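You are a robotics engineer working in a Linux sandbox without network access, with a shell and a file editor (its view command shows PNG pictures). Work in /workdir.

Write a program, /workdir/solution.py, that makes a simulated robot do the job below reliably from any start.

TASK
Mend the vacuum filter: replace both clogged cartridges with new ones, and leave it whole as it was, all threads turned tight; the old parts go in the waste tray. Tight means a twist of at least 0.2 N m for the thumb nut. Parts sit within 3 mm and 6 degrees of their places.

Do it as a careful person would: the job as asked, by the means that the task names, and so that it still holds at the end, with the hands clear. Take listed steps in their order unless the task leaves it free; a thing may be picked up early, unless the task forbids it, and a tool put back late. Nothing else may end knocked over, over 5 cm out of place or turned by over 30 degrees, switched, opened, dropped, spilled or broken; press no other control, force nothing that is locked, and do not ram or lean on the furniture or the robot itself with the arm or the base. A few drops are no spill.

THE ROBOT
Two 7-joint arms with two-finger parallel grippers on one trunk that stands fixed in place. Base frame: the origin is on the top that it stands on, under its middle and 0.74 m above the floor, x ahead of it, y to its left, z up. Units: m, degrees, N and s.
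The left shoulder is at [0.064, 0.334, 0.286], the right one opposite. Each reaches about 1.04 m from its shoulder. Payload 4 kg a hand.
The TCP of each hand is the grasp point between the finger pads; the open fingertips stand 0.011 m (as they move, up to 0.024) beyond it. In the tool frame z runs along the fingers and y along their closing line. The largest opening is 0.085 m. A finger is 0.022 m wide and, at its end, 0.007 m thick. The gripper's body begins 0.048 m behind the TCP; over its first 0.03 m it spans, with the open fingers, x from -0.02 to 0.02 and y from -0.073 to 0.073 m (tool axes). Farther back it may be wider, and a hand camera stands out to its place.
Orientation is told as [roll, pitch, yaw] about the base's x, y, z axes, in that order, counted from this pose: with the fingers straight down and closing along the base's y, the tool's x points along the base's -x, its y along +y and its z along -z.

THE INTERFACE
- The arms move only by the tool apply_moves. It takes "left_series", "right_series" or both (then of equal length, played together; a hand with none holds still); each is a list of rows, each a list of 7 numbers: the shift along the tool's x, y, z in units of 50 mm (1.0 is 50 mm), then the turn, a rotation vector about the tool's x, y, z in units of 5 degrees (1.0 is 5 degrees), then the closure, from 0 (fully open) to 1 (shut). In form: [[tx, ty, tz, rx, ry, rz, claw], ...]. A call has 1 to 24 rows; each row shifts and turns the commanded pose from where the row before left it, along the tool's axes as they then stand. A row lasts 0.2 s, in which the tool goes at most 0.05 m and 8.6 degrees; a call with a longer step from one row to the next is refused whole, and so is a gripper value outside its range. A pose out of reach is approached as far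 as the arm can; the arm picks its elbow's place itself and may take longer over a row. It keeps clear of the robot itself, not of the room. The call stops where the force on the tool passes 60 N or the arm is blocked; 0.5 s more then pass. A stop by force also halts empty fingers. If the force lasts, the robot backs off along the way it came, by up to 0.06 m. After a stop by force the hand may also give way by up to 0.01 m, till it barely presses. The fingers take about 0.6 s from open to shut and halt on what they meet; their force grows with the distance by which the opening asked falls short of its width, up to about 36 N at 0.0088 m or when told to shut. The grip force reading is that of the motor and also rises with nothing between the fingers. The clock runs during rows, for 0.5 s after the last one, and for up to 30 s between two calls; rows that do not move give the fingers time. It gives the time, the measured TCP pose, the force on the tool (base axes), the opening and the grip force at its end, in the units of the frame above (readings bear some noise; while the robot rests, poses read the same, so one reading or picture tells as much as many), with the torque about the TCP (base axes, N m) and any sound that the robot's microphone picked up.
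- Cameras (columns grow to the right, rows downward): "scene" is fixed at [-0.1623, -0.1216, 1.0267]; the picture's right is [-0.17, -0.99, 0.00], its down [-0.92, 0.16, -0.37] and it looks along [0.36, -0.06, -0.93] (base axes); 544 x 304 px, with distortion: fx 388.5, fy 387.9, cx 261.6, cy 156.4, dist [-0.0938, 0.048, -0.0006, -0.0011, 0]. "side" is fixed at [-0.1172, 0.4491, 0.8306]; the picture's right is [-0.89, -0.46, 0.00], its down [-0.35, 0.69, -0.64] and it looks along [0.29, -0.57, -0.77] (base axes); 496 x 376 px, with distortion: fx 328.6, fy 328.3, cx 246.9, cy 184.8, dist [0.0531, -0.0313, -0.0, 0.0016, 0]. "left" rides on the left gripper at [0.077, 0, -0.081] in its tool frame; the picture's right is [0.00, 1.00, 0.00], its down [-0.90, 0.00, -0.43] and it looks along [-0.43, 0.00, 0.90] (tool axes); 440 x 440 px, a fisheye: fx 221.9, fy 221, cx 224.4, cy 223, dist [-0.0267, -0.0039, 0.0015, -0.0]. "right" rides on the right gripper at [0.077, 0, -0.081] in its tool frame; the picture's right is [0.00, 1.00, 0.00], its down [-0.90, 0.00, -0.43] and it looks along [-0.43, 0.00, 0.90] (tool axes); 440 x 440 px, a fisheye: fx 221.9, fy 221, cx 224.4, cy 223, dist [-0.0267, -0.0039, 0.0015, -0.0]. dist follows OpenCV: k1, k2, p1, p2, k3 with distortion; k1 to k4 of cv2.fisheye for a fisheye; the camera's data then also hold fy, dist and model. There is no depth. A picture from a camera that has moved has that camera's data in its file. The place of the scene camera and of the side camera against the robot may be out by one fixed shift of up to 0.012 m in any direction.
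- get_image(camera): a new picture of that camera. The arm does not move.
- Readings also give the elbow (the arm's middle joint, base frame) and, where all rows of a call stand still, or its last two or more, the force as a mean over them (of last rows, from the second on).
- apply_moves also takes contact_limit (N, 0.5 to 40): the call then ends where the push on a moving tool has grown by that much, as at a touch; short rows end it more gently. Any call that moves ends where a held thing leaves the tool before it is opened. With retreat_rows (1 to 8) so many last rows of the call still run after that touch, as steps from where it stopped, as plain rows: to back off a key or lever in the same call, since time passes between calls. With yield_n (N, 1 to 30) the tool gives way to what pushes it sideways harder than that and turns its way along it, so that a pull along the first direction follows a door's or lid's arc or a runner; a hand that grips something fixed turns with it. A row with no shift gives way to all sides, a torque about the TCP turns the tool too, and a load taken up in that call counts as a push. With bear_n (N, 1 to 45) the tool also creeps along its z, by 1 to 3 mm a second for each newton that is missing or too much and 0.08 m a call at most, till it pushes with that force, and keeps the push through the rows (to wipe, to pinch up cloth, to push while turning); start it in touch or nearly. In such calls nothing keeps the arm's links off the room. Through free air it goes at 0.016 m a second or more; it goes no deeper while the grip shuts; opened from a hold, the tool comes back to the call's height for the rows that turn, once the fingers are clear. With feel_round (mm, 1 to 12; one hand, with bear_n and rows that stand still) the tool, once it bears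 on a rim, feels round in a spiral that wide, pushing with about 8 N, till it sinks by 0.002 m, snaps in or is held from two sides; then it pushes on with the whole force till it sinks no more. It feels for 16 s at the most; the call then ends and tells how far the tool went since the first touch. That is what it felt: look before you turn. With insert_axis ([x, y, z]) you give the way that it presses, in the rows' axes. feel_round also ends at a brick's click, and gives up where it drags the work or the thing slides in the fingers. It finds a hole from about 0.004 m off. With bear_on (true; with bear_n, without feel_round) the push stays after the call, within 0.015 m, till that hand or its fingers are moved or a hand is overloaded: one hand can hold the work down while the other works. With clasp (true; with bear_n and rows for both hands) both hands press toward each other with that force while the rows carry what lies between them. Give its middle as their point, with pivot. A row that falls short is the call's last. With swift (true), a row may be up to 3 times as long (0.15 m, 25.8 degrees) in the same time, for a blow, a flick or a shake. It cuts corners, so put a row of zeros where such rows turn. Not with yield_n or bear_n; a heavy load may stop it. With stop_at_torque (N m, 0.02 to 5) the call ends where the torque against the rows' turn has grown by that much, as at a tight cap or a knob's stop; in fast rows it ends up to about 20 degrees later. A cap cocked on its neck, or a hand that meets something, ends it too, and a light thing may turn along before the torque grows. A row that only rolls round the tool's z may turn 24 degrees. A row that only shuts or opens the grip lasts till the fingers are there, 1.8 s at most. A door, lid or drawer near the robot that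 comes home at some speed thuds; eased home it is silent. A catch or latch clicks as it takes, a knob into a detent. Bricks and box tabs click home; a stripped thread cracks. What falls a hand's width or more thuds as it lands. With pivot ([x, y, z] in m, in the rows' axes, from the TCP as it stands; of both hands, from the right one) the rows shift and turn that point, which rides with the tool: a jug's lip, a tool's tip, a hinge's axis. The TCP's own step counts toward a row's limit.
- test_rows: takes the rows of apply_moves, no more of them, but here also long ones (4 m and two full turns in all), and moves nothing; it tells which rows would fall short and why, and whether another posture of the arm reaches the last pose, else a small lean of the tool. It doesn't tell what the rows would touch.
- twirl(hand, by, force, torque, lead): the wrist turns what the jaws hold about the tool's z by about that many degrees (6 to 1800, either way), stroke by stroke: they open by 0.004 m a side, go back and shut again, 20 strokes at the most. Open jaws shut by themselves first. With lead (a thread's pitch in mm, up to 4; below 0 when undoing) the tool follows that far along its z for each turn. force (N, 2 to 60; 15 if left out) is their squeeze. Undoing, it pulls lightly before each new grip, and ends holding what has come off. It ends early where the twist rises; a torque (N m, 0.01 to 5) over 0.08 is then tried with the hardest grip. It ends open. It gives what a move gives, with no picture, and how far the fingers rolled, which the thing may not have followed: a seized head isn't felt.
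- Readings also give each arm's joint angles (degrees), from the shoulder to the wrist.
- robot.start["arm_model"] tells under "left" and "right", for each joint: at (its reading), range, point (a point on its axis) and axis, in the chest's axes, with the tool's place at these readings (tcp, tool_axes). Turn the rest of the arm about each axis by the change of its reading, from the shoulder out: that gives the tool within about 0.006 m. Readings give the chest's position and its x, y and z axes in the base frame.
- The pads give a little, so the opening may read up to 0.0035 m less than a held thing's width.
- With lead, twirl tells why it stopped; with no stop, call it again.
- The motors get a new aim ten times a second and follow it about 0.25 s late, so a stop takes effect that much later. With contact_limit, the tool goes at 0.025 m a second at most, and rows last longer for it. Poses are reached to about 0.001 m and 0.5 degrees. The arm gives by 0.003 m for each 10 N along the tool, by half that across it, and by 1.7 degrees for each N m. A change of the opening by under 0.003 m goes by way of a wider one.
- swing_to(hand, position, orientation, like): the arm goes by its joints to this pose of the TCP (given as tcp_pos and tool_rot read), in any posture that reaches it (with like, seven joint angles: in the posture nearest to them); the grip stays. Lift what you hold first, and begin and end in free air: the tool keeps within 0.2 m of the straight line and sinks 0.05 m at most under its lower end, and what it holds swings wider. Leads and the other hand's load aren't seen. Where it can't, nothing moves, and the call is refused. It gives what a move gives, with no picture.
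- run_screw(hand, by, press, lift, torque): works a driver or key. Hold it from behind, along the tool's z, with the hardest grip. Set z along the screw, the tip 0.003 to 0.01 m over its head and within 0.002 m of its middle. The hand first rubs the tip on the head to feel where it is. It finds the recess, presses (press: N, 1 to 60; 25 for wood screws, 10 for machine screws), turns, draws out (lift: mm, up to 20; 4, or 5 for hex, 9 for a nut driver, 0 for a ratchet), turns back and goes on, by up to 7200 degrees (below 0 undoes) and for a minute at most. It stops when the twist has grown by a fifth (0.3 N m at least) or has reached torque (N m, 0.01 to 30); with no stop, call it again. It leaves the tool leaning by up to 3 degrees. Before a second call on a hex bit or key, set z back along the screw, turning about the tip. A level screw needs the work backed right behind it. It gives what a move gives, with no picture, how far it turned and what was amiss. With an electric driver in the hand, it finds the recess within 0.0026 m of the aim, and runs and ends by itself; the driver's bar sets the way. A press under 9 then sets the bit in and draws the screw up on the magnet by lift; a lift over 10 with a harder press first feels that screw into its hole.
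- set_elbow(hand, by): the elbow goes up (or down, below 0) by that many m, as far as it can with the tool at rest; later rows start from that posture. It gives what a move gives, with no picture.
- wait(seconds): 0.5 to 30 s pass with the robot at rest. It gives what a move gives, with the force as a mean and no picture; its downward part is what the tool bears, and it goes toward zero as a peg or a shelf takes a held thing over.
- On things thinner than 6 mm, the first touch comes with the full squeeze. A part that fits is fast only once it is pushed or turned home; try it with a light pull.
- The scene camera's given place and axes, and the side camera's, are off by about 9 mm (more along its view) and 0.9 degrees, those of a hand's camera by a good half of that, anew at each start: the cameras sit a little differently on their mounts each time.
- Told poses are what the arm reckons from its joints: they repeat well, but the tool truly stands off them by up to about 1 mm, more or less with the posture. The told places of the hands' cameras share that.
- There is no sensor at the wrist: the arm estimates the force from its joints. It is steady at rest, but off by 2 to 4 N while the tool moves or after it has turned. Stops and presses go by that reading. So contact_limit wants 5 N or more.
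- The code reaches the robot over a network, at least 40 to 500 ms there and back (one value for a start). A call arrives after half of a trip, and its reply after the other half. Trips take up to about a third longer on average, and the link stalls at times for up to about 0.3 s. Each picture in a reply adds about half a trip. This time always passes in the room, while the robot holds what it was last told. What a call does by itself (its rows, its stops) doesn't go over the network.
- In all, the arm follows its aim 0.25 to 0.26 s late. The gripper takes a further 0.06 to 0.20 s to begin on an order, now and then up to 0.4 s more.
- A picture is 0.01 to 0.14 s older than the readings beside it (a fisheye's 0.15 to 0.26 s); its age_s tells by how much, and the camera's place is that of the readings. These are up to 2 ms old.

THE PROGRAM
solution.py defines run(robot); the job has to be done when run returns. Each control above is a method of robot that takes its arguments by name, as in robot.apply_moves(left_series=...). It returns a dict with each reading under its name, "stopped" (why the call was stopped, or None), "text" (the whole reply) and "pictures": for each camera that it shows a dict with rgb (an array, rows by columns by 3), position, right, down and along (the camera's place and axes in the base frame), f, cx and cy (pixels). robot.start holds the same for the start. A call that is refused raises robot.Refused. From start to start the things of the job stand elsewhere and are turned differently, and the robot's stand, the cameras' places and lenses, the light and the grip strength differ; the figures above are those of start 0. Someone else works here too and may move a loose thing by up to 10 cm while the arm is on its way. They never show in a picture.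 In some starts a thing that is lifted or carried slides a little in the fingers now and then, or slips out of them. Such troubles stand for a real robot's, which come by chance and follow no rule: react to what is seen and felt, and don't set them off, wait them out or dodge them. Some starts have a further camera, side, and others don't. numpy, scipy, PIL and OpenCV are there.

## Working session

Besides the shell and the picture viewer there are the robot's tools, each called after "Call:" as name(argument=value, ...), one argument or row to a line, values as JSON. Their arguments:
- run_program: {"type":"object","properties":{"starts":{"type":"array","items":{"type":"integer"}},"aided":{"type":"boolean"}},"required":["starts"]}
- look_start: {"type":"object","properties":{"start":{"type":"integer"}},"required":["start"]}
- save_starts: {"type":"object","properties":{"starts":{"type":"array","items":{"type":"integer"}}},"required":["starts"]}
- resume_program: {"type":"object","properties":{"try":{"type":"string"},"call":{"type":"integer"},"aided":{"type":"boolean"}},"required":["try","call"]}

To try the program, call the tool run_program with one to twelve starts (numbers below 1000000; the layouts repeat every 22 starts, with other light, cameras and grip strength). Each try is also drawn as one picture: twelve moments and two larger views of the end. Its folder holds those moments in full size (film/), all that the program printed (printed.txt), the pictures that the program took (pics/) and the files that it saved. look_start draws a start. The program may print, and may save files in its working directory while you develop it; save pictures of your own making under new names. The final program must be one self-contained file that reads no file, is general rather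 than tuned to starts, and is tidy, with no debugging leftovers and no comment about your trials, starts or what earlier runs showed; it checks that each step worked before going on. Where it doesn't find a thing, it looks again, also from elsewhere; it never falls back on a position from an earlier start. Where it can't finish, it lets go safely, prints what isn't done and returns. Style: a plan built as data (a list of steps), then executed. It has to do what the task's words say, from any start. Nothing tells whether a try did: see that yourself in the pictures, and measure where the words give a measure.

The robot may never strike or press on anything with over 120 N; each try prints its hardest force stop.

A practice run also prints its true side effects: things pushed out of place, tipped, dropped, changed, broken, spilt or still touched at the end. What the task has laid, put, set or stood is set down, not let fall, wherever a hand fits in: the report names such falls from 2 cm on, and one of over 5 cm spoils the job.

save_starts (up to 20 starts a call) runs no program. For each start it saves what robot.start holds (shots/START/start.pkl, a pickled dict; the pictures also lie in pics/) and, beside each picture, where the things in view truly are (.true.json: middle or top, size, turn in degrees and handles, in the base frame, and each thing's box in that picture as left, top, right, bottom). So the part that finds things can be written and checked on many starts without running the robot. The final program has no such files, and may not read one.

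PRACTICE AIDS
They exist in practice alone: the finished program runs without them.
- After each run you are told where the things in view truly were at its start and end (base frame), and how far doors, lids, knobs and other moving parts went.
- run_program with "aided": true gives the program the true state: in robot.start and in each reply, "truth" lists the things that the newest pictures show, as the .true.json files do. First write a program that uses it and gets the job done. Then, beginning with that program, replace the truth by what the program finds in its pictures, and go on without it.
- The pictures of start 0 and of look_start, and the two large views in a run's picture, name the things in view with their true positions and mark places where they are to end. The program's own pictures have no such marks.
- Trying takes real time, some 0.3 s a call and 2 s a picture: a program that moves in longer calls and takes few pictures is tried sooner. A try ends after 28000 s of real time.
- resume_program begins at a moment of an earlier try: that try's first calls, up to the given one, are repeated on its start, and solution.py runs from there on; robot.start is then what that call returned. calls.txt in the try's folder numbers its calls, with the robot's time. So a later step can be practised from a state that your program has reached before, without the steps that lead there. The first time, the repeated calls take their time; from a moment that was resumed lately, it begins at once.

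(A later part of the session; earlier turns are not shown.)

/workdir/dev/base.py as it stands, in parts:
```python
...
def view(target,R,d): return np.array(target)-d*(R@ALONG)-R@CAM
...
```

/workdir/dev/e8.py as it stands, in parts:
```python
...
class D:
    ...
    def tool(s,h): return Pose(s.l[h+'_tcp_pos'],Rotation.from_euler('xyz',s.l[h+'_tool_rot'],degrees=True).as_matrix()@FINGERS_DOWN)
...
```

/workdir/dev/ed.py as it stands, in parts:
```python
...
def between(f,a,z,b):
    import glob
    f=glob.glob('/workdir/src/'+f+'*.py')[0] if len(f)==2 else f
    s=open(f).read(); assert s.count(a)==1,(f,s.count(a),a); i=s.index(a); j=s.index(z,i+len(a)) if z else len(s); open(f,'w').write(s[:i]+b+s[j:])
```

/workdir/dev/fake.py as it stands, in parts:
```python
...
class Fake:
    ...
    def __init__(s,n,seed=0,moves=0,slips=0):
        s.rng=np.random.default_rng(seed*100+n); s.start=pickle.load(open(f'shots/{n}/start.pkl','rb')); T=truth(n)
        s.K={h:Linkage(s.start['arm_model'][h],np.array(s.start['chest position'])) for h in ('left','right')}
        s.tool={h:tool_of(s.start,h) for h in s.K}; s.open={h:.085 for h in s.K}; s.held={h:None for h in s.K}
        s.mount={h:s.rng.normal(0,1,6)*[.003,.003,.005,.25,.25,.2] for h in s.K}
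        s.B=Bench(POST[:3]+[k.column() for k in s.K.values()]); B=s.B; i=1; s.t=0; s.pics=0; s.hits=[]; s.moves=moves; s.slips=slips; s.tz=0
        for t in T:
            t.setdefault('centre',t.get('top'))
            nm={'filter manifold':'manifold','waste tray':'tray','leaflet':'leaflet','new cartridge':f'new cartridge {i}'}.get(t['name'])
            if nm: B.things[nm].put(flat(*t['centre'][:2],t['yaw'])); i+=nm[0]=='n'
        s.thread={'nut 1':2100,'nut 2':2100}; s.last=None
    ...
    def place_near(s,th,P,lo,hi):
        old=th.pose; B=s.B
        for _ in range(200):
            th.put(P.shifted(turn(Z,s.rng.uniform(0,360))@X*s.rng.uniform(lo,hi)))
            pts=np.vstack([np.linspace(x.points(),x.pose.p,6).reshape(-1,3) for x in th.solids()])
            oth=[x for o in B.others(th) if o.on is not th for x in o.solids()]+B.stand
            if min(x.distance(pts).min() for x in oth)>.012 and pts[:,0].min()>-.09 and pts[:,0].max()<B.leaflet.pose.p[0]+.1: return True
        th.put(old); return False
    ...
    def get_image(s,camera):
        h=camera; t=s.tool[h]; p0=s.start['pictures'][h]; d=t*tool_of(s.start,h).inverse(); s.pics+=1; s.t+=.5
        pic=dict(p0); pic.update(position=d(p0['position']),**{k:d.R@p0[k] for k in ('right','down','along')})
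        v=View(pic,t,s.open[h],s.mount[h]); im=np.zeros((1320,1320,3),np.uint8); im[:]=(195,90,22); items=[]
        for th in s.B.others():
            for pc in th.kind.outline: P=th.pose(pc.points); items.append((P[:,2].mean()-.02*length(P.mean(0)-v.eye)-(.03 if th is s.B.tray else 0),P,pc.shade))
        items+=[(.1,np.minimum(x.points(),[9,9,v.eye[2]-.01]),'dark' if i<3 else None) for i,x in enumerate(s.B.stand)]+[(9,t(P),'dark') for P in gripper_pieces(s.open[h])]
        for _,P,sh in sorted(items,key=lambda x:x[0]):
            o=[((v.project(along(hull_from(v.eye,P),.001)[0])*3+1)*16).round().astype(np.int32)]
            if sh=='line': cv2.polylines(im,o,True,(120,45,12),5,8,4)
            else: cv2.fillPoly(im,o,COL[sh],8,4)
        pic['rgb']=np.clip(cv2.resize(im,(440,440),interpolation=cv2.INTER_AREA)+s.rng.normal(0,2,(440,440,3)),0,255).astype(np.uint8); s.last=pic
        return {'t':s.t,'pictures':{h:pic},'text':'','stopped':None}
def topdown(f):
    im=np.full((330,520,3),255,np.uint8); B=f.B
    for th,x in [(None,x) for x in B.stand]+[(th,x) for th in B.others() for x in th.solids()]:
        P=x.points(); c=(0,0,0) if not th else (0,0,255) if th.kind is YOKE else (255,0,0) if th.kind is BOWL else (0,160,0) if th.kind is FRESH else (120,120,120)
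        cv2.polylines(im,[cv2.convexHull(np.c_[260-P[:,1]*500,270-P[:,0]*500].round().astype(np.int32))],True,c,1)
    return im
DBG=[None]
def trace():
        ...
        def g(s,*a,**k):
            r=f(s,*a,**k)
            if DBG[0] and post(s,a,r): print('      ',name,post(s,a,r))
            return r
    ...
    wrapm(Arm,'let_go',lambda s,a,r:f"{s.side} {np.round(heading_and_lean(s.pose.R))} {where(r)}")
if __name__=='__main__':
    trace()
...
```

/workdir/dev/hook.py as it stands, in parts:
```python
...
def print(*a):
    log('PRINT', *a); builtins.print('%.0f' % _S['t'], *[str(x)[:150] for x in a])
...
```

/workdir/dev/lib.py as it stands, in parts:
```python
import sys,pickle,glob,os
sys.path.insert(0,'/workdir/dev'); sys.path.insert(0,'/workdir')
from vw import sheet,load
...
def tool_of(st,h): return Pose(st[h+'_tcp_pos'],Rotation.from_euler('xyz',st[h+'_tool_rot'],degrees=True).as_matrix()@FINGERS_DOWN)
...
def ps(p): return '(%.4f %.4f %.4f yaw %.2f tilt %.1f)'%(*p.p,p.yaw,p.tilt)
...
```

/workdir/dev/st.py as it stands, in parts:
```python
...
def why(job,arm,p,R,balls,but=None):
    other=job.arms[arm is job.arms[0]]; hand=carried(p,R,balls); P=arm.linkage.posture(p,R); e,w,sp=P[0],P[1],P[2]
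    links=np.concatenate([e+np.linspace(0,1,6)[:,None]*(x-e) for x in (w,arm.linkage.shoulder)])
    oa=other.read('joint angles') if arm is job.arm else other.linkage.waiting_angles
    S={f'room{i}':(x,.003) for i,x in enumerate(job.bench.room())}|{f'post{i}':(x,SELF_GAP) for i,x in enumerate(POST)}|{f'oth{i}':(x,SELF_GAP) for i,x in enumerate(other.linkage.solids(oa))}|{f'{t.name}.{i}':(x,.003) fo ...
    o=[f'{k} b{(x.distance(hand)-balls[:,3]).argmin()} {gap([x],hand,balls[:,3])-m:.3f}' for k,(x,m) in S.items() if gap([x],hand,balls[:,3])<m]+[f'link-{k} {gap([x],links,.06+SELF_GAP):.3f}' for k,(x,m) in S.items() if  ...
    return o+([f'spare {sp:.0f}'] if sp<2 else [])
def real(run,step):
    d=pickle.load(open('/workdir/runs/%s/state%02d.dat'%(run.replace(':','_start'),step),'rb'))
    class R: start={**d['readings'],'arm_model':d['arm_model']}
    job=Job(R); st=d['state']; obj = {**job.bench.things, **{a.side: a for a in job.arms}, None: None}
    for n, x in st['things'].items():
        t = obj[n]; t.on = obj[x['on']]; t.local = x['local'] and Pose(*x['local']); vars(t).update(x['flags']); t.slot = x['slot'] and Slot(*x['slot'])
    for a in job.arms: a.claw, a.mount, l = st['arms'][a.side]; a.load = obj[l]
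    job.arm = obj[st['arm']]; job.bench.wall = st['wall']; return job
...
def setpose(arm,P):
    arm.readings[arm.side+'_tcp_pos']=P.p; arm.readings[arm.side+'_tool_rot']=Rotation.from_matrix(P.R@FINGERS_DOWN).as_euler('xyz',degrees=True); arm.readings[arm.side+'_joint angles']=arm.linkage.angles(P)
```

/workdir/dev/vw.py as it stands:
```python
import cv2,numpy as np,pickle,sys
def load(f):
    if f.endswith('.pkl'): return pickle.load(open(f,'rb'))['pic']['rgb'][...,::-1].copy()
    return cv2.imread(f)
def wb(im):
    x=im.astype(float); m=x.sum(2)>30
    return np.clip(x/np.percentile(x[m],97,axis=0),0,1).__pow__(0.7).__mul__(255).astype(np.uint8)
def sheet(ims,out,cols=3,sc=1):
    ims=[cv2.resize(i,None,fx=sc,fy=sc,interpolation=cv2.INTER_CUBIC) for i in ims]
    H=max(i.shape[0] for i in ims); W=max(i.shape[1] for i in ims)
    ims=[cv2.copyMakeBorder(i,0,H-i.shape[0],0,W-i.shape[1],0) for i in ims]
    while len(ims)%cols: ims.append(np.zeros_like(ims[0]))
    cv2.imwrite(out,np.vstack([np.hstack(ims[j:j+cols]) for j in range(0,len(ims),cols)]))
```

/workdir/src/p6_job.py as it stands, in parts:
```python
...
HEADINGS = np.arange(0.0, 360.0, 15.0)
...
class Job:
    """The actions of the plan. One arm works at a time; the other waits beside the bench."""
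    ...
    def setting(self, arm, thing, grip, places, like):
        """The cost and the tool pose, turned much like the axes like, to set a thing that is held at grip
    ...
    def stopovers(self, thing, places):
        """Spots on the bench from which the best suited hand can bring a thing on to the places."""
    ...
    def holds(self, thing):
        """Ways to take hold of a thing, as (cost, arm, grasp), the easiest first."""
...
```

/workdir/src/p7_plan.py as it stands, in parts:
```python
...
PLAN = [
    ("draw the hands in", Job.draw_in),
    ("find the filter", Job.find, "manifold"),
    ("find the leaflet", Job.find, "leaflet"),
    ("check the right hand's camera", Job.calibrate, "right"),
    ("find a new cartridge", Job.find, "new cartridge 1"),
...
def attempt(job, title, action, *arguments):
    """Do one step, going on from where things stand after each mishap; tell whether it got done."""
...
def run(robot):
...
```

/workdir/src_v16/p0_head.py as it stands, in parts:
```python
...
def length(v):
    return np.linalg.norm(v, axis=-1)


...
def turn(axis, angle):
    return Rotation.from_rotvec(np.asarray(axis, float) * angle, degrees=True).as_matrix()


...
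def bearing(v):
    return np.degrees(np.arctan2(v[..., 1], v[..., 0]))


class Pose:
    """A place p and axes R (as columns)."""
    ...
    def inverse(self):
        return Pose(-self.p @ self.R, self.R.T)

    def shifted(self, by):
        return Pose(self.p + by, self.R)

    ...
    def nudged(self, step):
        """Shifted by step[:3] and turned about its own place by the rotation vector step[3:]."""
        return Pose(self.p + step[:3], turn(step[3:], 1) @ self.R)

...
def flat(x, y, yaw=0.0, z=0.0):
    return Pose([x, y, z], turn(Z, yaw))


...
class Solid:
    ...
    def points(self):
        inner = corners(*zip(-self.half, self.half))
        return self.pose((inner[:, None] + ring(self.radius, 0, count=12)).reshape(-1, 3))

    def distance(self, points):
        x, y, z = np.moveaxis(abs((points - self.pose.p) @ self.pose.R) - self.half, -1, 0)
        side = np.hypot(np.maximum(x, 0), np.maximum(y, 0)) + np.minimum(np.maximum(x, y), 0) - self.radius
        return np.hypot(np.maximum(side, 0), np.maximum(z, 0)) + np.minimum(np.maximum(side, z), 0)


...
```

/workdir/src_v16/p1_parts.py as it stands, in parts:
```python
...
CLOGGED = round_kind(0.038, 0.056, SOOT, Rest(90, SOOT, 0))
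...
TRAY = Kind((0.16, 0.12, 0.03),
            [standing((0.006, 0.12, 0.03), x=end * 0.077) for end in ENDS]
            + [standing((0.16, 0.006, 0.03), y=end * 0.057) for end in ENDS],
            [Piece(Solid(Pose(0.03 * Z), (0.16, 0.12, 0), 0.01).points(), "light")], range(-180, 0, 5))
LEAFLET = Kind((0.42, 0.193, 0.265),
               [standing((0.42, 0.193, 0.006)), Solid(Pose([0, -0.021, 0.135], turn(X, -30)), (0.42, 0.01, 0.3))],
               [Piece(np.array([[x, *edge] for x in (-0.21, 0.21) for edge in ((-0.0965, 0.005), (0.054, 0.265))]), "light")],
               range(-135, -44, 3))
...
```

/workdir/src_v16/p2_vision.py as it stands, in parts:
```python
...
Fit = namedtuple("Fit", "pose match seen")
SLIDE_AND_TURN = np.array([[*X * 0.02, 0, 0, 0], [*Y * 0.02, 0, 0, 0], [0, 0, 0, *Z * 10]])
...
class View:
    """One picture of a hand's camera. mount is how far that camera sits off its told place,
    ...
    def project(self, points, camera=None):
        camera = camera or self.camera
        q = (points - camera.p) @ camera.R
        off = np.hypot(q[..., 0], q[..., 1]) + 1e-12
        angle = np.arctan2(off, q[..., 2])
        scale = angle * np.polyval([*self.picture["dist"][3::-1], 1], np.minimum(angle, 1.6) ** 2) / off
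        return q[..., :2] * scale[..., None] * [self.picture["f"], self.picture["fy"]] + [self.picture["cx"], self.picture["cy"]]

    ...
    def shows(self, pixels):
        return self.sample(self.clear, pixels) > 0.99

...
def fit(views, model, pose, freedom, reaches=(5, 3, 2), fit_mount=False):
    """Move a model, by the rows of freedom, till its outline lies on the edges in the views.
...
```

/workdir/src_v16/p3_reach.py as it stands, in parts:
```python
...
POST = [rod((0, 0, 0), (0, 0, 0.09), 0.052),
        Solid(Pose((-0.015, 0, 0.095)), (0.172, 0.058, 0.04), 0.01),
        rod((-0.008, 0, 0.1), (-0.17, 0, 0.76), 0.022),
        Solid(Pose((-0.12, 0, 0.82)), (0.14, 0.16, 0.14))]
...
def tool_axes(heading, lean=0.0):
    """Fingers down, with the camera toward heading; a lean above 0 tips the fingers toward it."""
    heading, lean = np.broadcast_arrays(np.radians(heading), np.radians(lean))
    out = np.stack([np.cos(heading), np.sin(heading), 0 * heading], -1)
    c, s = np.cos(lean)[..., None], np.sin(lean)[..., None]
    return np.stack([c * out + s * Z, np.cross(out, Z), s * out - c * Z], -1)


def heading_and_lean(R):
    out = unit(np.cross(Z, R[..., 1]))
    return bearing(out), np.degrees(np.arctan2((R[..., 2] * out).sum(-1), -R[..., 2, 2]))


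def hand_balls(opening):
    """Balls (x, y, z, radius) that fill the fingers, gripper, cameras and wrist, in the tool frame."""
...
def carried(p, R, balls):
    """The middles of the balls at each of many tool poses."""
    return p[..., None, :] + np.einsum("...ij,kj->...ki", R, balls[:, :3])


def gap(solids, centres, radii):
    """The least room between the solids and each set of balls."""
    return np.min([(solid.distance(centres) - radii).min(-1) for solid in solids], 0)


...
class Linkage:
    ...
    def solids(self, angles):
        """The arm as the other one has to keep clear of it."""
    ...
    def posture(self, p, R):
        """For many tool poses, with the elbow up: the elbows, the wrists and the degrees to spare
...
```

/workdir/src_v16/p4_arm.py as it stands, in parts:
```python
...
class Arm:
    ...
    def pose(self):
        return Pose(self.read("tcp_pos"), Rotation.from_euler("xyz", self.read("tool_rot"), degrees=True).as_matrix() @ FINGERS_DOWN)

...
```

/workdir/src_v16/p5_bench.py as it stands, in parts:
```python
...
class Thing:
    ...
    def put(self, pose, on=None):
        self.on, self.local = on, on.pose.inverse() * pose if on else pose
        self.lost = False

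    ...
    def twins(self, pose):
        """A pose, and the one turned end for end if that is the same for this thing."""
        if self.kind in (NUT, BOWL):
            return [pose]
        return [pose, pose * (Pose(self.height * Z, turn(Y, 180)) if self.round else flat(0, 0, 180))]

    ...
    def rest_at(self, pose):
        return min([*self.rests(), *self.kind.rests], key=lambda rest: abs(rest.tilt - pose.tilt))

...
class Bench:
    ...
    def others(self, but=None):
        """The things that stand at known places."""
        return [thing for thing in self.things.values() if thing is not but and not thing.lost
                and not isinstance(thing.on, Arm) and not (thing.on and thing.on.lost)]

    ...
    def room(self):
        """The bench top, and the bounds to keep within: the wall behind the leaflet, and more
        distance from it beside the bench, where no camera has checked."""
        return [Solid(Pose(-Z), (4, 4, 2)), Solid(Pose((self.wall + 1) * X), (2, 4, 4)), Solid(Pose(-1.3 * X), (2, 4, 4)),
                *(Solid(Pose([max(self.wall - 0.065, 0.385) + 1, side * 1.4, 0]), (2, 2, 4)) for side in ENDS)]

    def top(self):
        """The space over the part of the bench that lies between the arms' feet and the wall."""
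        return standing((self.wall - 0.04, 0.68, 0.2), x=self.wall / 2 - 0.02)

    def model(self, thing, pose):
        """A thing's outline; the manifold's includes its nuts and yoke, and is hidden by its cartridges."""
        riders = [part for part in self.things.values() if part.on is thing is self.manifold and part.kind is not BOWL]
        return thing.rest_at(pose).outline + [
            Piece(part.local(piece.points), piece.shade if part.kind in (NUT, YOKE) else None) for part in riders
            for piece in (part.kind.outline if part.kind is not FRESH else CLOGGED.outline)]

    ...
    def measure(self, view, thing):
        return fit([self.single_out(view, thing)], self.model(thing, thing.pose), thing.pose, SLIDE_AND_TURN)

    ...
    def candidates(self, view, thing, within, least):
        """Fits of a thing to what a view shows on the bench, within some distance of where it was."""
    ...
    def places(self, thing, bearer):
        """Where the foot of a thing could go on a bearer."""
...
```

View /workdir/v/a.png

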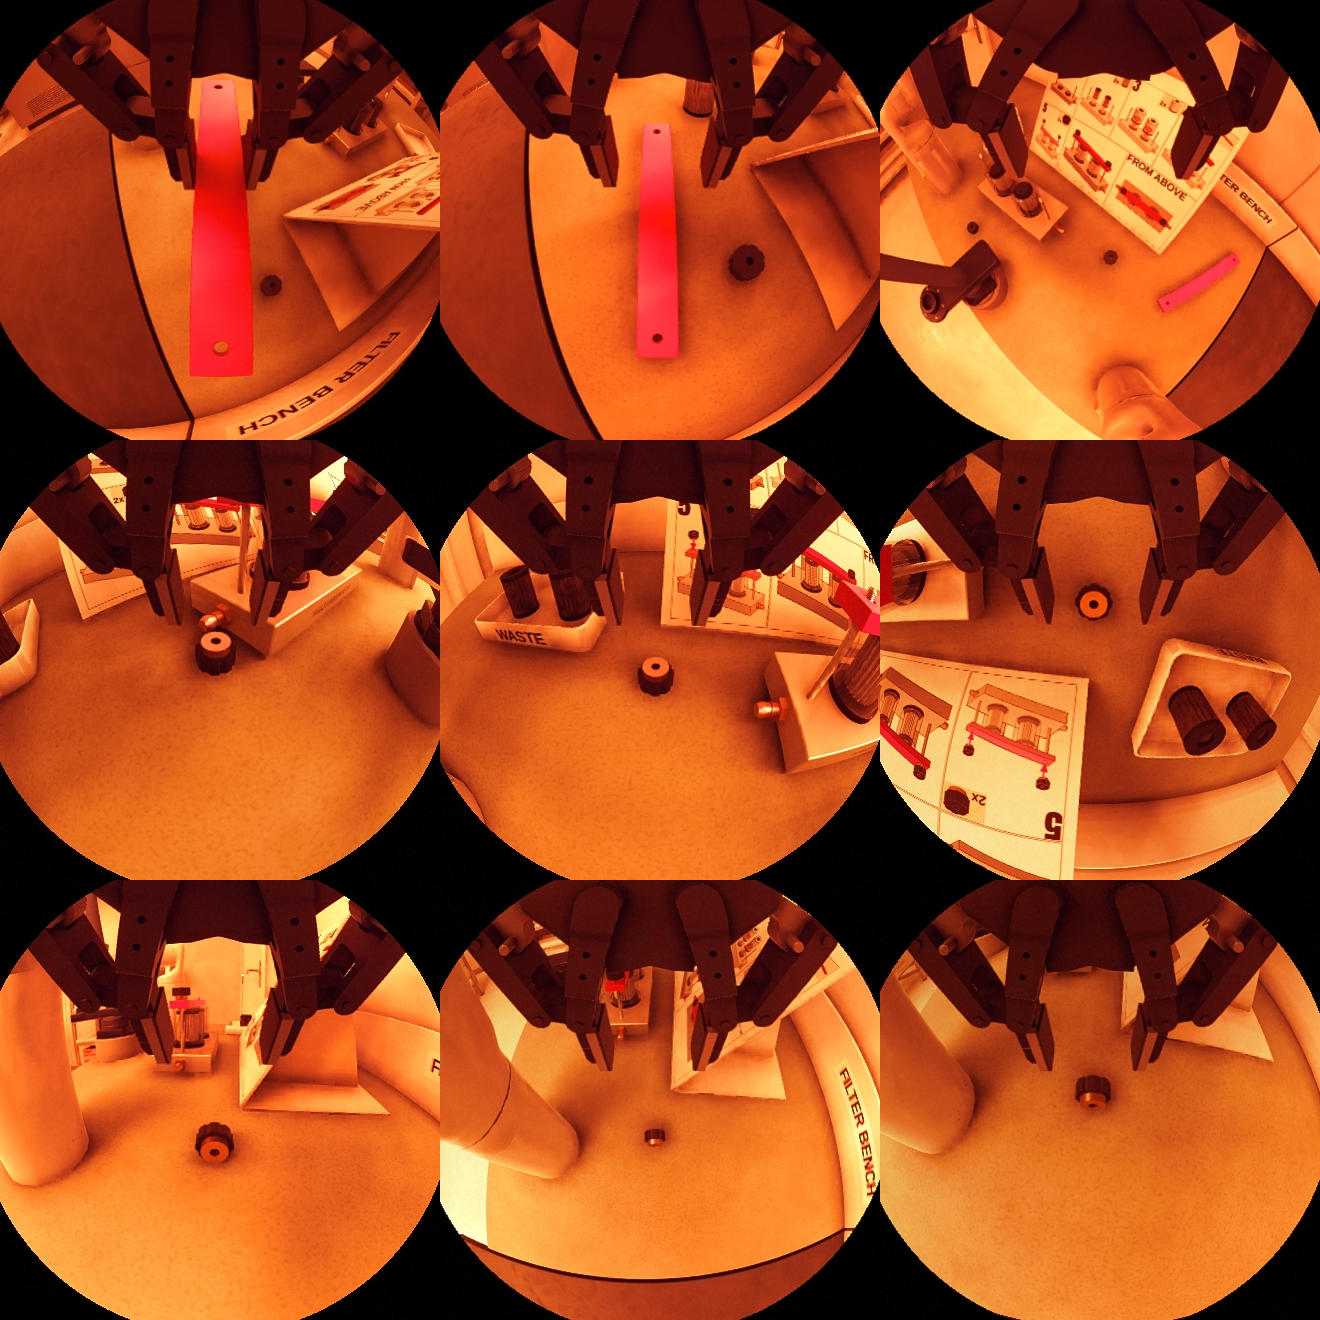

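```bash
cd /workdir/dev; cat >> lib.py <<'E'
import json
def P_(run,name,opening=.05,mount=None):
    """a View from a saved picture of any run"""
    f='/workdir/runs/%s/pics/%s'%(run.replace(':','_start'),name); d=json.load(open(f+'.json')); d['rgb']=cv2.imread(f+'.png')[...,::-1].copy()
    C=np.c_[d['right'],d['down'],d['along']]; a=np.radians(25.7); Ct=np.array([[0,1,0],[-np.cos(a),0,-np.sin(a)],[-np.sin(a),0,np.cos(a)]]).T
    R=C@Ct.T; return View(d,Pose(np.array(d['position'])-R@[.077,0,-.081],R),opening,mount)
def mount_of(run,names,pose):
    B=Bench(POST[:3]+_COLS); B.manifold.put(pose); vs=[P_(run,n,.085) for n in names]
    f=fit(vs,B.model(B.manifold,pose),pose,SLIDE_AND_TURN,(16,12,8,5,3,2,2),fit_mount=True); return vs[0].mount,f
E
ls ../runs/023_start120/pics | grep json | head -16 | tr '\n' ' '; cat > /tmp/d4.py <<'E'
import sys; sys.path.insert(0,'/workdir/dev')
from st import *
job=real('025:115',19); t=job.bench.things['yoke']; B=job.bench
B.things['nut 1'].put(flat(.228,-.129)); B.things['nut 2'].put(flat(.052,.128))
job.arm=a=job.arms[1]; setpose(job.arms[0],job.arms[0].linkage.waiting_pose)
t.put(flat(.324,-.304,-19)); c,a,g=job.holds(t)[0]; grip=g.inverse()*t.pose
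pl=B.places(t,None); t0=time.time(); print(len(pl.spots),job.setting(a,t,grip,pl,g.R),time.time()-t0)
spot, heading = np.indices((len(pl.spots), 24)).reshape(2, -1); R=tool_axes(HEADINGS)[heading]; p=pl.spots[spot]+.028*Z
balls=t.balls(grip); ce=carried(p,R,balls); room=gap(B.solids(t)+B.stand,ce,balls[:,3])>.008; top=B.top().distance(ce).max(-1)<=0; post=a.linkage.posture(p,R)[2]>2
print(room.sum(),(room&top).sum(),(room&top&post).sum())
for i in np.flatnonzero(room&top&post)[::6]: print(p[i],heading[i]*15,why(job,a,p[i],R[i],hand_balls(t.gape),t),why(job,a,p[i]+.17*Z,R[i],hand_balls(t.gape),t))
E
python3 /tmp/d4.py | head -40
```

```text
000_left.json 000_right.json 000_scene.json 000_side.json 020_right.json 024_right.json 030_right.json 035_right.json 055_left.json 060_left.json 065_left.json 071_left.json 076_left.json 150_left.json 159_left.json 180_right.json 502 (np.float64(0.7577298103759691), <lib.Pose object at 0x7f624d1e1310>) 0.46925926208496094
3692 1742 1523
[ 0.036 -0.176  0.028] 255 [] ['oth1 b20 -0.014', 'oth2 b20 -0.004']
[ 0.052 -0.176  0.028] 120 [] []
[ 0.052 -0.144  0.028] 60 [] []
[ 0.052 -0.112  0.028] 60 ['post1 b20 -0.003'] []
[ 0.052 -0.08   0.028] 240 ['post0 b5 -0.025', 'post1 b5 -0.004'] []
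[ 0.068 -0.176  0.028] 300 [] []
[ 0.068 -0.144  0.028] 255 [] []
[ 0.068 -0.112  0.028] 240 [] []
[ 0.068 -0.08   0.028] 240 ['post0 b5 -0.020', 'post1 b5 -0.004'] []
[ 0.084 -0.224  0.028] 120 ['oth0 b19 -0.005', 'oth2 b19 -0.011', 'link-oth0 -0.007', 'link-oth2 -0.012'] []
[ 0.084 -0.208  0.028] 300 ['oth0 b6 -0.011'] ['oth0 b6 -0.003', 'oth1 b20 -0.019', 'oth2 b6 -0.012']
[ 0.084 -0.192  0.028] 300 [] ['oth1 b20 -0.003']
[ 0.084 -0.176  0.028] 285 [] []
[ 0.084 -0.16   0.028] 135 [] []
[ 0.084 -0.16   0.028] 300 [] []
[ 0.084 -0.144  0.028] 255 [] []
[ 0.084 -0.128  0.028] 255 [] []
[ 0.084 -0.096  0.028] 255 [] []
[ 0.084 -0.048  0.028] 255 ['post0 b5 -0.030', 'post1 b5 -0.025'] []
[ 0.1   -0.256  0.028] 0 ['oth0 b5 -0.031', 'oth1 b19 -0.026', 'oth2 b19 -0.034', 'link-oth0 -0.031', 'link-oth1 -0.023', 'link-oth2 -0.035'] ['oth0 b5 -0.031', 'oth1 b5 -0.039', 'oth2 b15 -0.018', 'link-oth2 -0.017']
[ 0.1   -0.256  0.028] 330 ['oth0 b5 -0.041', 'oth1 b19 -0.026', 'oth2 b19 -0.034', 'link-oth0 -0.031', 'link-oth1 -0.023', 'link-oth2 -0.035'] ['oth0 b5 -0.041', 'oth1 b5 -0.037', 'oth2 b15 -0.018', 'link-oth2 -0.017']
[ 0.1   -0.24   0.028] 150 ['oth0 b12 -0.026', 'oth1 b19 -0.011', 'oth2 b19 -0.020', 'link-oth0 -0.017', 'link-oth1 -0.009', 'link-oth2 -0.021'] ['oth0 b12 -0.026', 'oth1 b12 -0.023', 'oth2 b15 -0.004', 'link-oth2 -0.003']
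[ 0.1   -0.24   0.028] 330 ['oth0 b5 -0.026', 'oth1 b19 -0.011', 'oth2 b19 -0.020', 'link-oth0 -0.017', 'link-oth1 -0.009', 'link-oth2 -0.021'] ['oth0 b5 -0.026', 'oth1 b5 -0.023', 'oth2 b15 -0.004', 'link-oth2 -0.003']
[ 0.1   -0.224  0.028] 150 ['oth0 b12 -0.011', 'oth2 b19 -0.005', 'link-oth0 -0.002', 'link-oth2 -0.006'] ['oth0 b12 -0.011', 'oth1 b12 -0.009']
[ 0.1   -0.224  0.028] 330 ['oth0 b5 -0.011', 'oth2 b19 -0.005', 'link-oth0 -0.002', 'link-oth2 -0.006'] ['oth0 b5 -0.011', 'oth1 b5 -0.009']
[ 0.1   -0.208  0.028] 135 [] []
[ 0.1   -0.208  0.028] 300 ['oth0 b6 -0.003'] ['oth1 b20 -0.014', 'oth2 b6 -0.004']
[ 0.1   -0.192  0.028] 30 [] []
[ 0.1   -0.192  0.028] 180 [] []
[ 0.1   -0.192  0.028] 315 [] []
[ 0.1   -0.176  0.028] 120 [] []
[ 0.1   -0.176  0.028] 225 [] []
[ 0.1   -0.16   0.028] 0 [] []
[ 0.1   -0.16   0.028] 150 [] []
[ 0.1   -0.16   0.028] 255 [] []
[ 0.1   -0.16   0.028] 345 [] []
[ 0.1   -0.144  0.028] 165 [] []
[ 0.1   -0.144  0.028] 285 [] []
```

```bash
cd /workdir/dev; cat > /tmp/d4.py <<'E'
import sys; sys.path.insert(0,'/workdir/dev')
from st import *
job=real('025:115',19); t=job.bench.things['yoke']; B=job.bench
B.things['nut 1'].put(flat(.228,-.129)); B.things['nut 2'].put(flat(.052,.128))
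job.arm=a=job.arms[1]; setpose(job.arms[0],job.arms[0].linkage.waiting_pose)
t.put(flat(.324,-.304,-19)); c,a,g=job.holds(t)[0]; grip=g.inverse()*t.pose
pl=job.stopovers(t,B.places(t,B.manifold)); print(np.sort(pl.cost)[::20]); print(job.setting(a,t,grip,pl,g.R))
p=np.array([.1,-.16,.028])
for arm in job.arms:
  for h in HEADINGS[::3]: print(why(job,arm,p,tool_axes(h),hand_balls(t.gape),t))
E
python3 /tmp/d4.py | head -40
cat > /tmp/d5.py <<'E'
import sys; sys.path.insert(0,'/workdir/dev')
from lib import *
M={'right':mount_of('023:120',['024_right','030_right','035_right'],flat(.169,-.023,-92)),'left':mount_of('023:120',['055_left','060_left','065_left'],flat(.169,-.023,-92))}
print([(m,f.match) for m,f in M.values()])
B=Bench(POST[:3]+lib._COLS if 0 else POST[:3]); B.manifold.put(flat(.168,-.023,-94)); B.leaflet.put(flat(.355,-.048,-96)); B.tray.put(flat(.314,.303,-100))
t=B.things['nut 2']; t.fallen=True
for n in ['922_right','938_left','942_left','948_left','953_left','958_left','962_left']:
    t.put(flat(.211,-.32,90,.0135)*Pose(R=turn(Y,90))*Pose(-.009*Z)); v=P_('023:120',n,.049,M[n[4:]][0])
    f=B.measure(v,t); print(n,np.round(heading_and_lean(v.tool.R)),'meas %.2f'%f.match,ps(f.pose))
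    for c in sorted(B.candidates(v,t,.03,.55),key=lambda c:-c.match*c.seen-t.rest_at(c.pose).bonus)[:5]: print('    %.2f %.2f'%(c.match,c.seen),c.pose(.009*Z).round(3),'%.0f %.0f'%(c.pose.tilt,bearing(c.pose.R[:,2])))
E
python3 /tmp/d5.py
```

```text
[  1.5405   2.3911   2.8027   3.5034 105.9347 110.8681 123.1503 128.6845 138.4079 149.3026 158.1095 170.7627 178.1705 187.0051 192.2138 197.8428 202.9877 209.5037
 215.3471 222.8943 240.6119 243.9919 268.0957 298.6249 360.9985 377.157 ]
(np.float64(102.50540782908875), <lib.Pose object at 0x7f68e6aafef0>)
['spare -12']
['spare -12']
['spare -12']
['spare -12']
['spare -12']
['spare -12']
['spare -12']
['spare -12']
[]
[]
['spare -15']
[]
[]
[]
[]
[]
[(array([0.0001, 0.0016, 0.0023, 0.3919, 0.0884, 0.0814]), np.float64(0.9104283133928741)), (array([-0.0015,  0.001 , -0.0107, -0.3065,  0.0491,  0.0116]), np.float64(0.9299009623878688))]
922_right [-90. -40.] meas 0.78 (0.2104 -0.3298 0.0135 yaw 89.65 tilt 90.0)
    0.78 1.00 [ 0.211 -0.321  0.014] 90 89
    0.77 1.00 [ 0.211 -0.321  0.014] 90 90
    0.76 1.00 [ 0.21  -0.321  0.014] 90 90
    0.76 1.00 [ 0.21  -0.321  0.014] 90 90
    0.55 1.00 [ 0.213 -0.324  0.014] 90 -133
938_left [-90.  -0.] meas 0.70 (0.2108 -0.3288 0.0135 yaw 89.43 tilt 90.0)
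    0.75 1.00 [ 0.211 -0.314  0.014] 90 -90
    0.74 1.00 [ 0.211 -0.314  0.014] 90 -89
    0.73 1.00 [ 0.211 -0.314  0.014] 90 -92
    0.73 1.00 [ 0.211 -0.314  0.014] 90 -91
    0.70 1.00 [ 0.211 -0.32   0.014] 90 90
942_left [-92.  -0.] meas 0.69 (0.2109 -0.3290 0.0135 yaw 90.78 tilt 90.0)
    0.74 1.00 [ 0.21  -0.314  0.014] 90 -90
    0.74 1.00 [ 0.21  -0.314  0.014] 90 -90
    0.74 1.00 [ 0.21  -0.314  0.014] 90 -89
    0.68 1.00 [ 0.211 -0.32   0.014] 90 91
    0.69 1.00 [ 0.211 -0.319  0.009] 0 0
948_left [-89.   0.] meas 0.68 (0.2108 -0.3291 0.0135 yaw 89.89 tilt 90.0)
    0.70 1.00 [ 0.211 -0.32   0.014] 90 90
    0.69 1.00 [ 0.211 -0.32   0.014] 90 90
    0.68 1.00 [ 0.211 -0.32   0.014] 90 90
    0.65 1.00 [ 0.211 -0.314  0.014] 90 -92
    0.61 1.00 [ 0.21  -0.314  0.014] 90 -91
953_left [-90.   0.] meas 0.64 (0.2102 -0.3291 0.0135 yaw 88.60 tilt 90.0)
    0.77 1.00 [ 0.21  -0.314  0.014] 90 -91
    0.77 1.00 [ 0.21  -0.314  0.014] 90 -90
    0.77 1.00 [ 0.21  -0.314  0.014] 90 -89
    0.82 1.00 [ 0.211 -0.318  0.009] 0 0
    0.64 1.00 [ 0.211 -0.32   0.014] 90 89
958_left [-89.   0.] meas 0.70 (0.2104 -0.3293 0.0135 yaw 90.53 tilt 90.0)
    0.73 1.00 [ 0.211 -0.314  0.014] 90 -91
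    0.72 1.00 [ 0.21  -0.314  0.014] 90 -90
    0.70 1.00 [ 0.21  -0.32   0.014] 90 90
    0.70 1.00 [ 0.21  -0.314  0.014] 90 -89
    0.68 1.00 [ 0.21  -0.32   0.014] 90 90
962_left [-91.   0.] meas 0.69 (0.2105 -0.3293 0.0135 yaw 89.98 tilt 90.0)
    0.70 1.00 [ 0.211 -0.32   0.014] 90 90
    0.70 1.00 [ 0.21  -0.32   0.014] 90 90
    0.61 1.00 [ 0.21  -0.314  0.014] 90 -87
    0.60 1.00 [ 0.21  -0.314  0.014] 90 -91
```

```bash
cd /workdir/dev; cat > orc.py <<'E'
"""orc.py first last [jit=] [move=] [slip=] [tips=] [dbg=step]: planner test with an oracle for vision; case k uses layout k%22"""
from fake import *
import io,contextlib
F=[None]
def visible(B,view,p):
    if not view.shows(view.project(p[None]))[0] and length(view.tool.inverse()(p)[:2])>.06: return False
    if length(p-view.eye)>.62: return False
    rays=p+np.linspace(.02,.9,40)[:,None]*(view.eye-p)
    return all(s.distance(rays).min()>0 for s in B.stand+(F[0].B.leaflet.solids()[1:] if p[2]<.1 else []))
def noisy(t,view):
    d=length(t.middle-view.eye); r=F[0].rng; s=.0003+.012*d*d*(2 if t.kind in (LEAFLET,TRAY) else 1)
    return t.pose.nudged(np.r_[r.normal(0,s,2),0,0,0,r.normal(0,s*200)])
def like(B,thing):
    c=[t for t in F[0].B.things.values() if t.kind is thing.kind]
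    for o in B.things.values():
        if o is not thing and o.kind is thing.kind and not o.lost and len(c)>1 and not (o.on and getattr(o.on,'lost',0)):
            c.remove(min(c,key=lambda t:length(t.middle-o.middle)))
    return c
def same(thing,P):
    if thing.round and P.tilt<5: return Pose(P.p,thing.pose.R if thing.local and thing.pose.tilt<5 else P.R)
    if thing.local: return max(thing.twins(P),key=lambda w:w.R[:,2*thing.round]@thing.pose.R[:,2*thing.round])
    return P
def measure(B,view,thing):
    seen=float(visible(B,view,thing.middle)); t=min(like(B,thing),key=lambda t:length(t.middle-thing.middle))
    if length(t.middle-thing.middle)<.014: return Fit(same(thing,noisy(t,view)),.9,seen)
    return Fit(thing.pose,.1,seen)
def candidates(B,view,thing,within,least):
    for t in like(B,thing):
        if visible(B,view,t.middle) and (not thing.local or length((t.middle-thing.middle)[:2])<within) and (thing.fallen or t.pose.tilt<20): yield Fit(same(thing,noisy(t,view)),.9,1)
def in_hand(B,view,thing):
    h=[v for v in F[0].held.values() if v]; return Fit(same(thing,h[0][0].pose),.9,1) if h else Fit(thing.pose,0,1)
Bench.measure,Bench.candidates,Bench.in_hand=measure,candidates,in_hand
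lib.fit=lambda views,model,pose,*a,**k: Fit(same(F[0].job.bench.manifold,F[0].B.manifold.pose),.9,1)
class Orc(Fake):
    def __init__(s,k,jit,move,slip):
        Fake.__init__(s,k%22,k//22); B=s.B; r=s.rng
        for th in B.others():
            if not th.on and k>=22:
                old=th.pose; P=old*flat(0,0,r.uniform(-3,3)*(th is not B.leaflet))
                if th is B.leaflet: th.put(P.shifted([0,r.uniform(-jit,jit),0]))
                elif not s.place_near(th,P,0,jit): th.put(old)
        s.nmove=r.integers(0,16) if r.random()<move else -1; s.nslip=r.integers(0,16) if r.random()<slip else -1; s.takes=0; s.wasopen=True
    def disturb(s,h):
        B=s.B
        if s.held[h] and s.wasopen: s.takes+=1
        s.wasopen=not s.held[h]
        if s.takes>=s.nmove>=0 and not s.held[h] and s.tool[h].p[2]>.17:
            for th in B.others():
                if not th.on and th.slot and length((th.middle-s.tool[h].p)[:2])<.03 and 'reach' in [x.name for x in traceback.extract_stack()] and s.target is not None and length(s.target.middle-th.middle)<.02:
                    s.nmove=-1
                    if s.place_near(th,th.pose*flat(0,0,s.rng.uniform(-25,25)*(not th.round)),.04,.1): print('[moved',th.name,'to',th.pose.p[:2].round(3),']')
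        if s.held[h] and s.takes==s.nslip+1 and s.tool[h].p[2]>.16 and s.rng.random()<.15:
            s.nslip=-9; s.slips=1; r=Fake.disturb(s,h); s.slips=0; return r
    target=None
    def get_image(s,camera):
        h=camera; t=s.tool[h]; p0=s.start['pictures'][h]; d=t*tool_of(s.start,h).inverse(); s.pics+=1; s.t+=.5
        pic=dict(p0); pic.update(position=d(p0['position']),**{k:d.R@p0[k] for k in ('right','down','along')})
        return {'t':s.t,'pictures':{h:pic},'text':'','stopped':None}
_reach=Job.reach
def reach(job,thing,*a): F[0].target=thing; return _reach(job,thing,*a)
Job.reach=reach
def case(k,opts,until=None):
    Fake.tips=int(opts.get('tips',1)); f=F[0]=Orc(k,float(opts.get('jit',.01)),float(opts.get('move',1)),float(opts.get('slip',.6))); t0=time.time(); job=f.job=Job(f); buf=io.StringIO(); ok=True
    with contextlib.redirect_stdout(sys.stdout if 'dbg' in opts else buf):
        for i,step in enumerate(PLAN):
            if i==until: return job
            DBG[0]=f if i==int(opts.get('dbg',-1)) else None
            try: ok=attempt(job,*step)
            except Exception: print(traceback.format_exc()); ok=False
            if not ok: cv2.imwrite(f'v/top{k}.png',topdown(f)); break
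    good=all((t.on is f.B.tray if t.kind is CLOGGED else t.on is f.B.manifold) for t in f.B.things.values() if t.slot)
    L=[l.split(': ',1)[-1] for l in buf.getvalue().splitlines() if 'tight:' not in l]
    L=[(f'{n}x ' if (n:=len(list(g)))>1 else '')+l for l,g in itertools.groupby(L)]
    print(k,'OK' if ok and good else f'FAIL@{i}','takes %d sim %.0f cpu %.0f'%(f.takes,f.t,time.time()-t0),'; '.join(L).replace('cartridge','c'),sorted(set(f.hits)) or '',flush=True); return job
if __name__=='__main__':
    opts=dict(a.split('=') for a in sys.argv[1:] if '=' in a); ks=[a for a in sys.argv[1:] if '=' not in a]
    if 'dbg' in opts: trace()
    for a in ks:
        for k in (range(*map(int,a.split(':'))) if ':' in a else [int(a)]): case(k,opts)
E
python3 -m cProfile -o /tmp/prof orc.py 22 23; python3 -c "
import pstats; pstats.Stats('/tmp/prof').sort_stats('cumtime').print_stats(32)" | tail -36 | cut -c1-130
```

```text
22 OK takes 19 sim 2168 cpu 40    [dropped old c 2 [ 0.055 -0.071  0.028] 0 ]; old c 2 slipped out of the fingers; the fingers did not find old c 2; [moved new c 2 to [ 0.001 -0.249] ]; new c 2 has been moved; 2x yoke is off its place; nut 2 is off its place; yoke is off its place 
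23 OK takes 16 sim 1783 cpu 41 tray has been moved; new c 2 has been moved; [moved bowl 1 to [ 0.474 -0.247] ]; bowl 1 has been moved 

   ncalls  tottime  percall  cumtime  percall filename:lineno(function)
    382/1    0.027    0.000   81.145   81.145 {built-in method builtins.exec}
        1    0.000    0.000   81.145   81.145 orc.py:1(<module>)
        2    0.000    0.000   80.694   40.347 orc.py:62(case)
       50    0.001    0.000   80.658    1.613 <string>:1581(attempt)
       38    0.001    0.000   71.909    1.892 <string>:1391(move)
       40    0.001    0.000   54.976    1.374 <string>:1275(take)
     4521    0.092    0.000   54.792    0.012 <string>:1000(strain)
   246545    1.665    0.000   52.085    0.000 <string>:459(gap)
     4521    0.772    0.000   48.336    0.011 <string>:534(strain)
     1411    0.062    0.000   45.228    0.032 <string>:1211(column_strain)
   470260   38.617    0.000   44.814    0.000 <string>:115(distance)
       47    0.003    0.000   37.578    0.800 <string>:1239(choose)
      631    0.093    0.000   25.703    0.041 <string>:1164(setting)
      124    0.002    0.000   18.913    0.153 <string>:1040(travel)
       51    0.020    0.000   16.766    0.329 <string>:1227(holds)
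      124    0.001    0.000   13.382    0.108 <string>:1026(route)
      128    0.018    0.000   13.377    0.105 <string>:1010(way)
     2561    0.012    0.000   13.151    0.005 <string>:628(call)
       44    0.000    0.000   12.585    0.286 orc.py:60(reach)
       44    0.002    0.000   12.585    0.286 <string>:1254(reach)
     1791    0.392    0.000   10.995    0.006 /workdir/dev/fake.py:75(apply_moves)
     1272    0.006    0.000    7.528    0.006 <string>:640(play)
       13    0.003    0.000    5.681    0.437 <string>:1197(stopovers)
  1188353    5.678    0.000    5.678    0.000 {method 'reduce' of 'numpy.ufunc' objects}
      536    0.023    0.000    5.413    0.010 <string>:657(swing)
     4521    0.283    0.000    5.118    0.001 <string>:493(solids)
      536    0.225    0.000    5.116    0.010 /workdir/dev/fake.py:30(swing_to)
    31659    1.932    0.000    4.861    0.000 <string>:125(rod)
     4736    0.022    0.000    4.542    0.001 <string>:1017(<genexpr>)
     4608    0.699    0.000    4.520    0.001 <string>:547(way)
```

```bash
cd /workdir/dev; python3 - <<'E'
from ed import *
between('p0','    def distance(self, points):','\n\ndef standing','''    def distance(self, points):
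        local = self.pose.R.T @ points.reshape(-1, 3).T
        x, y, z = abs(local - (self.pose.p @ self.pose.R)[:, None]) - self.half[:, None]
        return beyond(beyond(x, y) - self.radius, z).reshape(points.shape[:-1])


def beyond(a, b):
    """How far a point is outside a corner, given how far it is outside each of its two faces."""
    return np.sqrt(np.maximum(a, 0) ** 2 + np.maximum(b, 0) ** 2) + np.minimum(np.maximum(a, b), 0)
''')
E
cat ed.py; sed -n 108,132p ../src/p0_head.py; sed -i 's/s=.0003+.012\*d\*d\*(2 if t.kind in (LEAFLET,TRAY) else 1)/s=.0003+.012*d*d*(1.5 if t.kind in (LEAFLET,TRAY) else .2 if t.on or t.kind is MANIFOLD else 1)/' orc.py; python3 orc.py 22 23
```

```text
def sub(f,a,b):
    import glob
    f=glob.glob('/workdir/src/'+f+'*.py')[0] if len(f)==2 else f
    s=open(f).read(); assert s.count(a)==1,(f,s.count(a),a); open(f,'w').write(s.replace(a,b))
def between(f,a,z,b):
    import glob
    f=glob.glob('/workdir/src/'+f+'*.py')[0] if len(f)==2 else f
    s=open(f).read(); assert s.count(a)==1,(f,s.count(a),a); i=s.index(a); j=s.index(z,i+len(a)) if z else len(s); open(f,'w').write(s[:i]+b+s[j:])
    def moved(self, pose):
        return Solid(pose * self.pose, self.size, self.radius)

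    def points(self):
        inner = corners(*zip(-self.half, self.half))
        return self.pose((inner[:, None] + ring(self.radius, 0, count=12)).reshape(-1, 3))

    def distance(self, points):
        local = self.pose.R.T @ points.reshape(-1, 3).T
        x, y, z = abs(local - (self.pose.p @ self.pose.R)[:, None]) - self.half[:, None]
        return beyond(beyond(x, y) - self.radius, z).reshape(points.shape[:-1])


def beyond(a, b):
    """How far a point is outside a corner, given how far it is outside each of its two faces."""
    return np.sqrt(np.maximum(a, 0) ** 2 + np.maximum(b, 0) ** 2) + np.minimum(np.maximum(a, b), 0)


def standing(size, radius=0.0, x=0.0, y=0.0):
    return Solid(Pose([x, y, size[2] / 2]), size, radius)


def rod(a, b, radius):
    a, b = np.array(a, float), np.array(b, float)
    axes = Rotation.align_vectors([b - a], [Z])[0].as_matrix()
22 OK takes 18 sim 2014 cpu 27    [dropped old c 2 [0.165 0.071 0.028] 0 ]; old c 2 slipped out of the fingers; [moved new c 2 to [-0.017 -0.169] ]; new c 2 has been moved 
23 OK takes 16 sim 1734 cpu 23 tray has been moved; new c 2 has been moved; [moved bowl 1 to [ 0.453 -0.224] ]; bowl 1 has been moved 
```

```bash
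cd /workdir/dev; (python3 orc.py 22:55 > /tmp/b1.txt 2>&1 &) ; (python3 orc.py 55:88 > /tmp/b2.txt 2>&1 &); sleep 570; cat /tmp/b1.txt /tmp/b2.txt | wc -l; grep -h "FAIL\|no \|\['" /tmp/b1.txt /tmp/b2.txt | tr -s ' ' | cut -c1-400
```

```text
32
25 FAIL@9 takes 2 sim 414 cpu 13 [dropped nut 2 [0.08 0.029 0.009] 0 ]; nut 2 slipped out of the fingers; 11x no hand could get at nut 2 
29 FAIL@9 takes 51 sim 2064 cpu 238 [dropped nut 2 [0.251 0.023 0.009] 180 ]; nut 2 slipped out of the fingers; the fingers did not find nut 2; [moved nut 2 to [0.138 0.122] ]; nut 2 has been moved; 9x nut 2 does not get to the bench ['twirl air']
30 OK takes 16 sim 1787 cpu 16 [moved new c 2 to [-0.036 -0.28 ] ]; new c 2 has been moved; [dropped nut 2 [0.218 0.227 0.009] 0 ]; nut 2 slipped out of the fingers; the fingers did not find nut 2 ['twirl air']
36 OK takes 17 sim 1879 cpu 18 [moved new c 2 to [ 0.479 -0.165] ]; new c 2 has been moved; there is no room to turn nut 2 
58 FAIL@21 takes 70 sim 3097 cpu 330 [moved new c 1 to [ 0.045 -0.167] ]; new c 1 has been moved; [dropped nut 2 [0.274 0.243 0.009] 180 ]; nut 2 slipped out of the fingers; 11x nut 2 does not get to the manifold 
```

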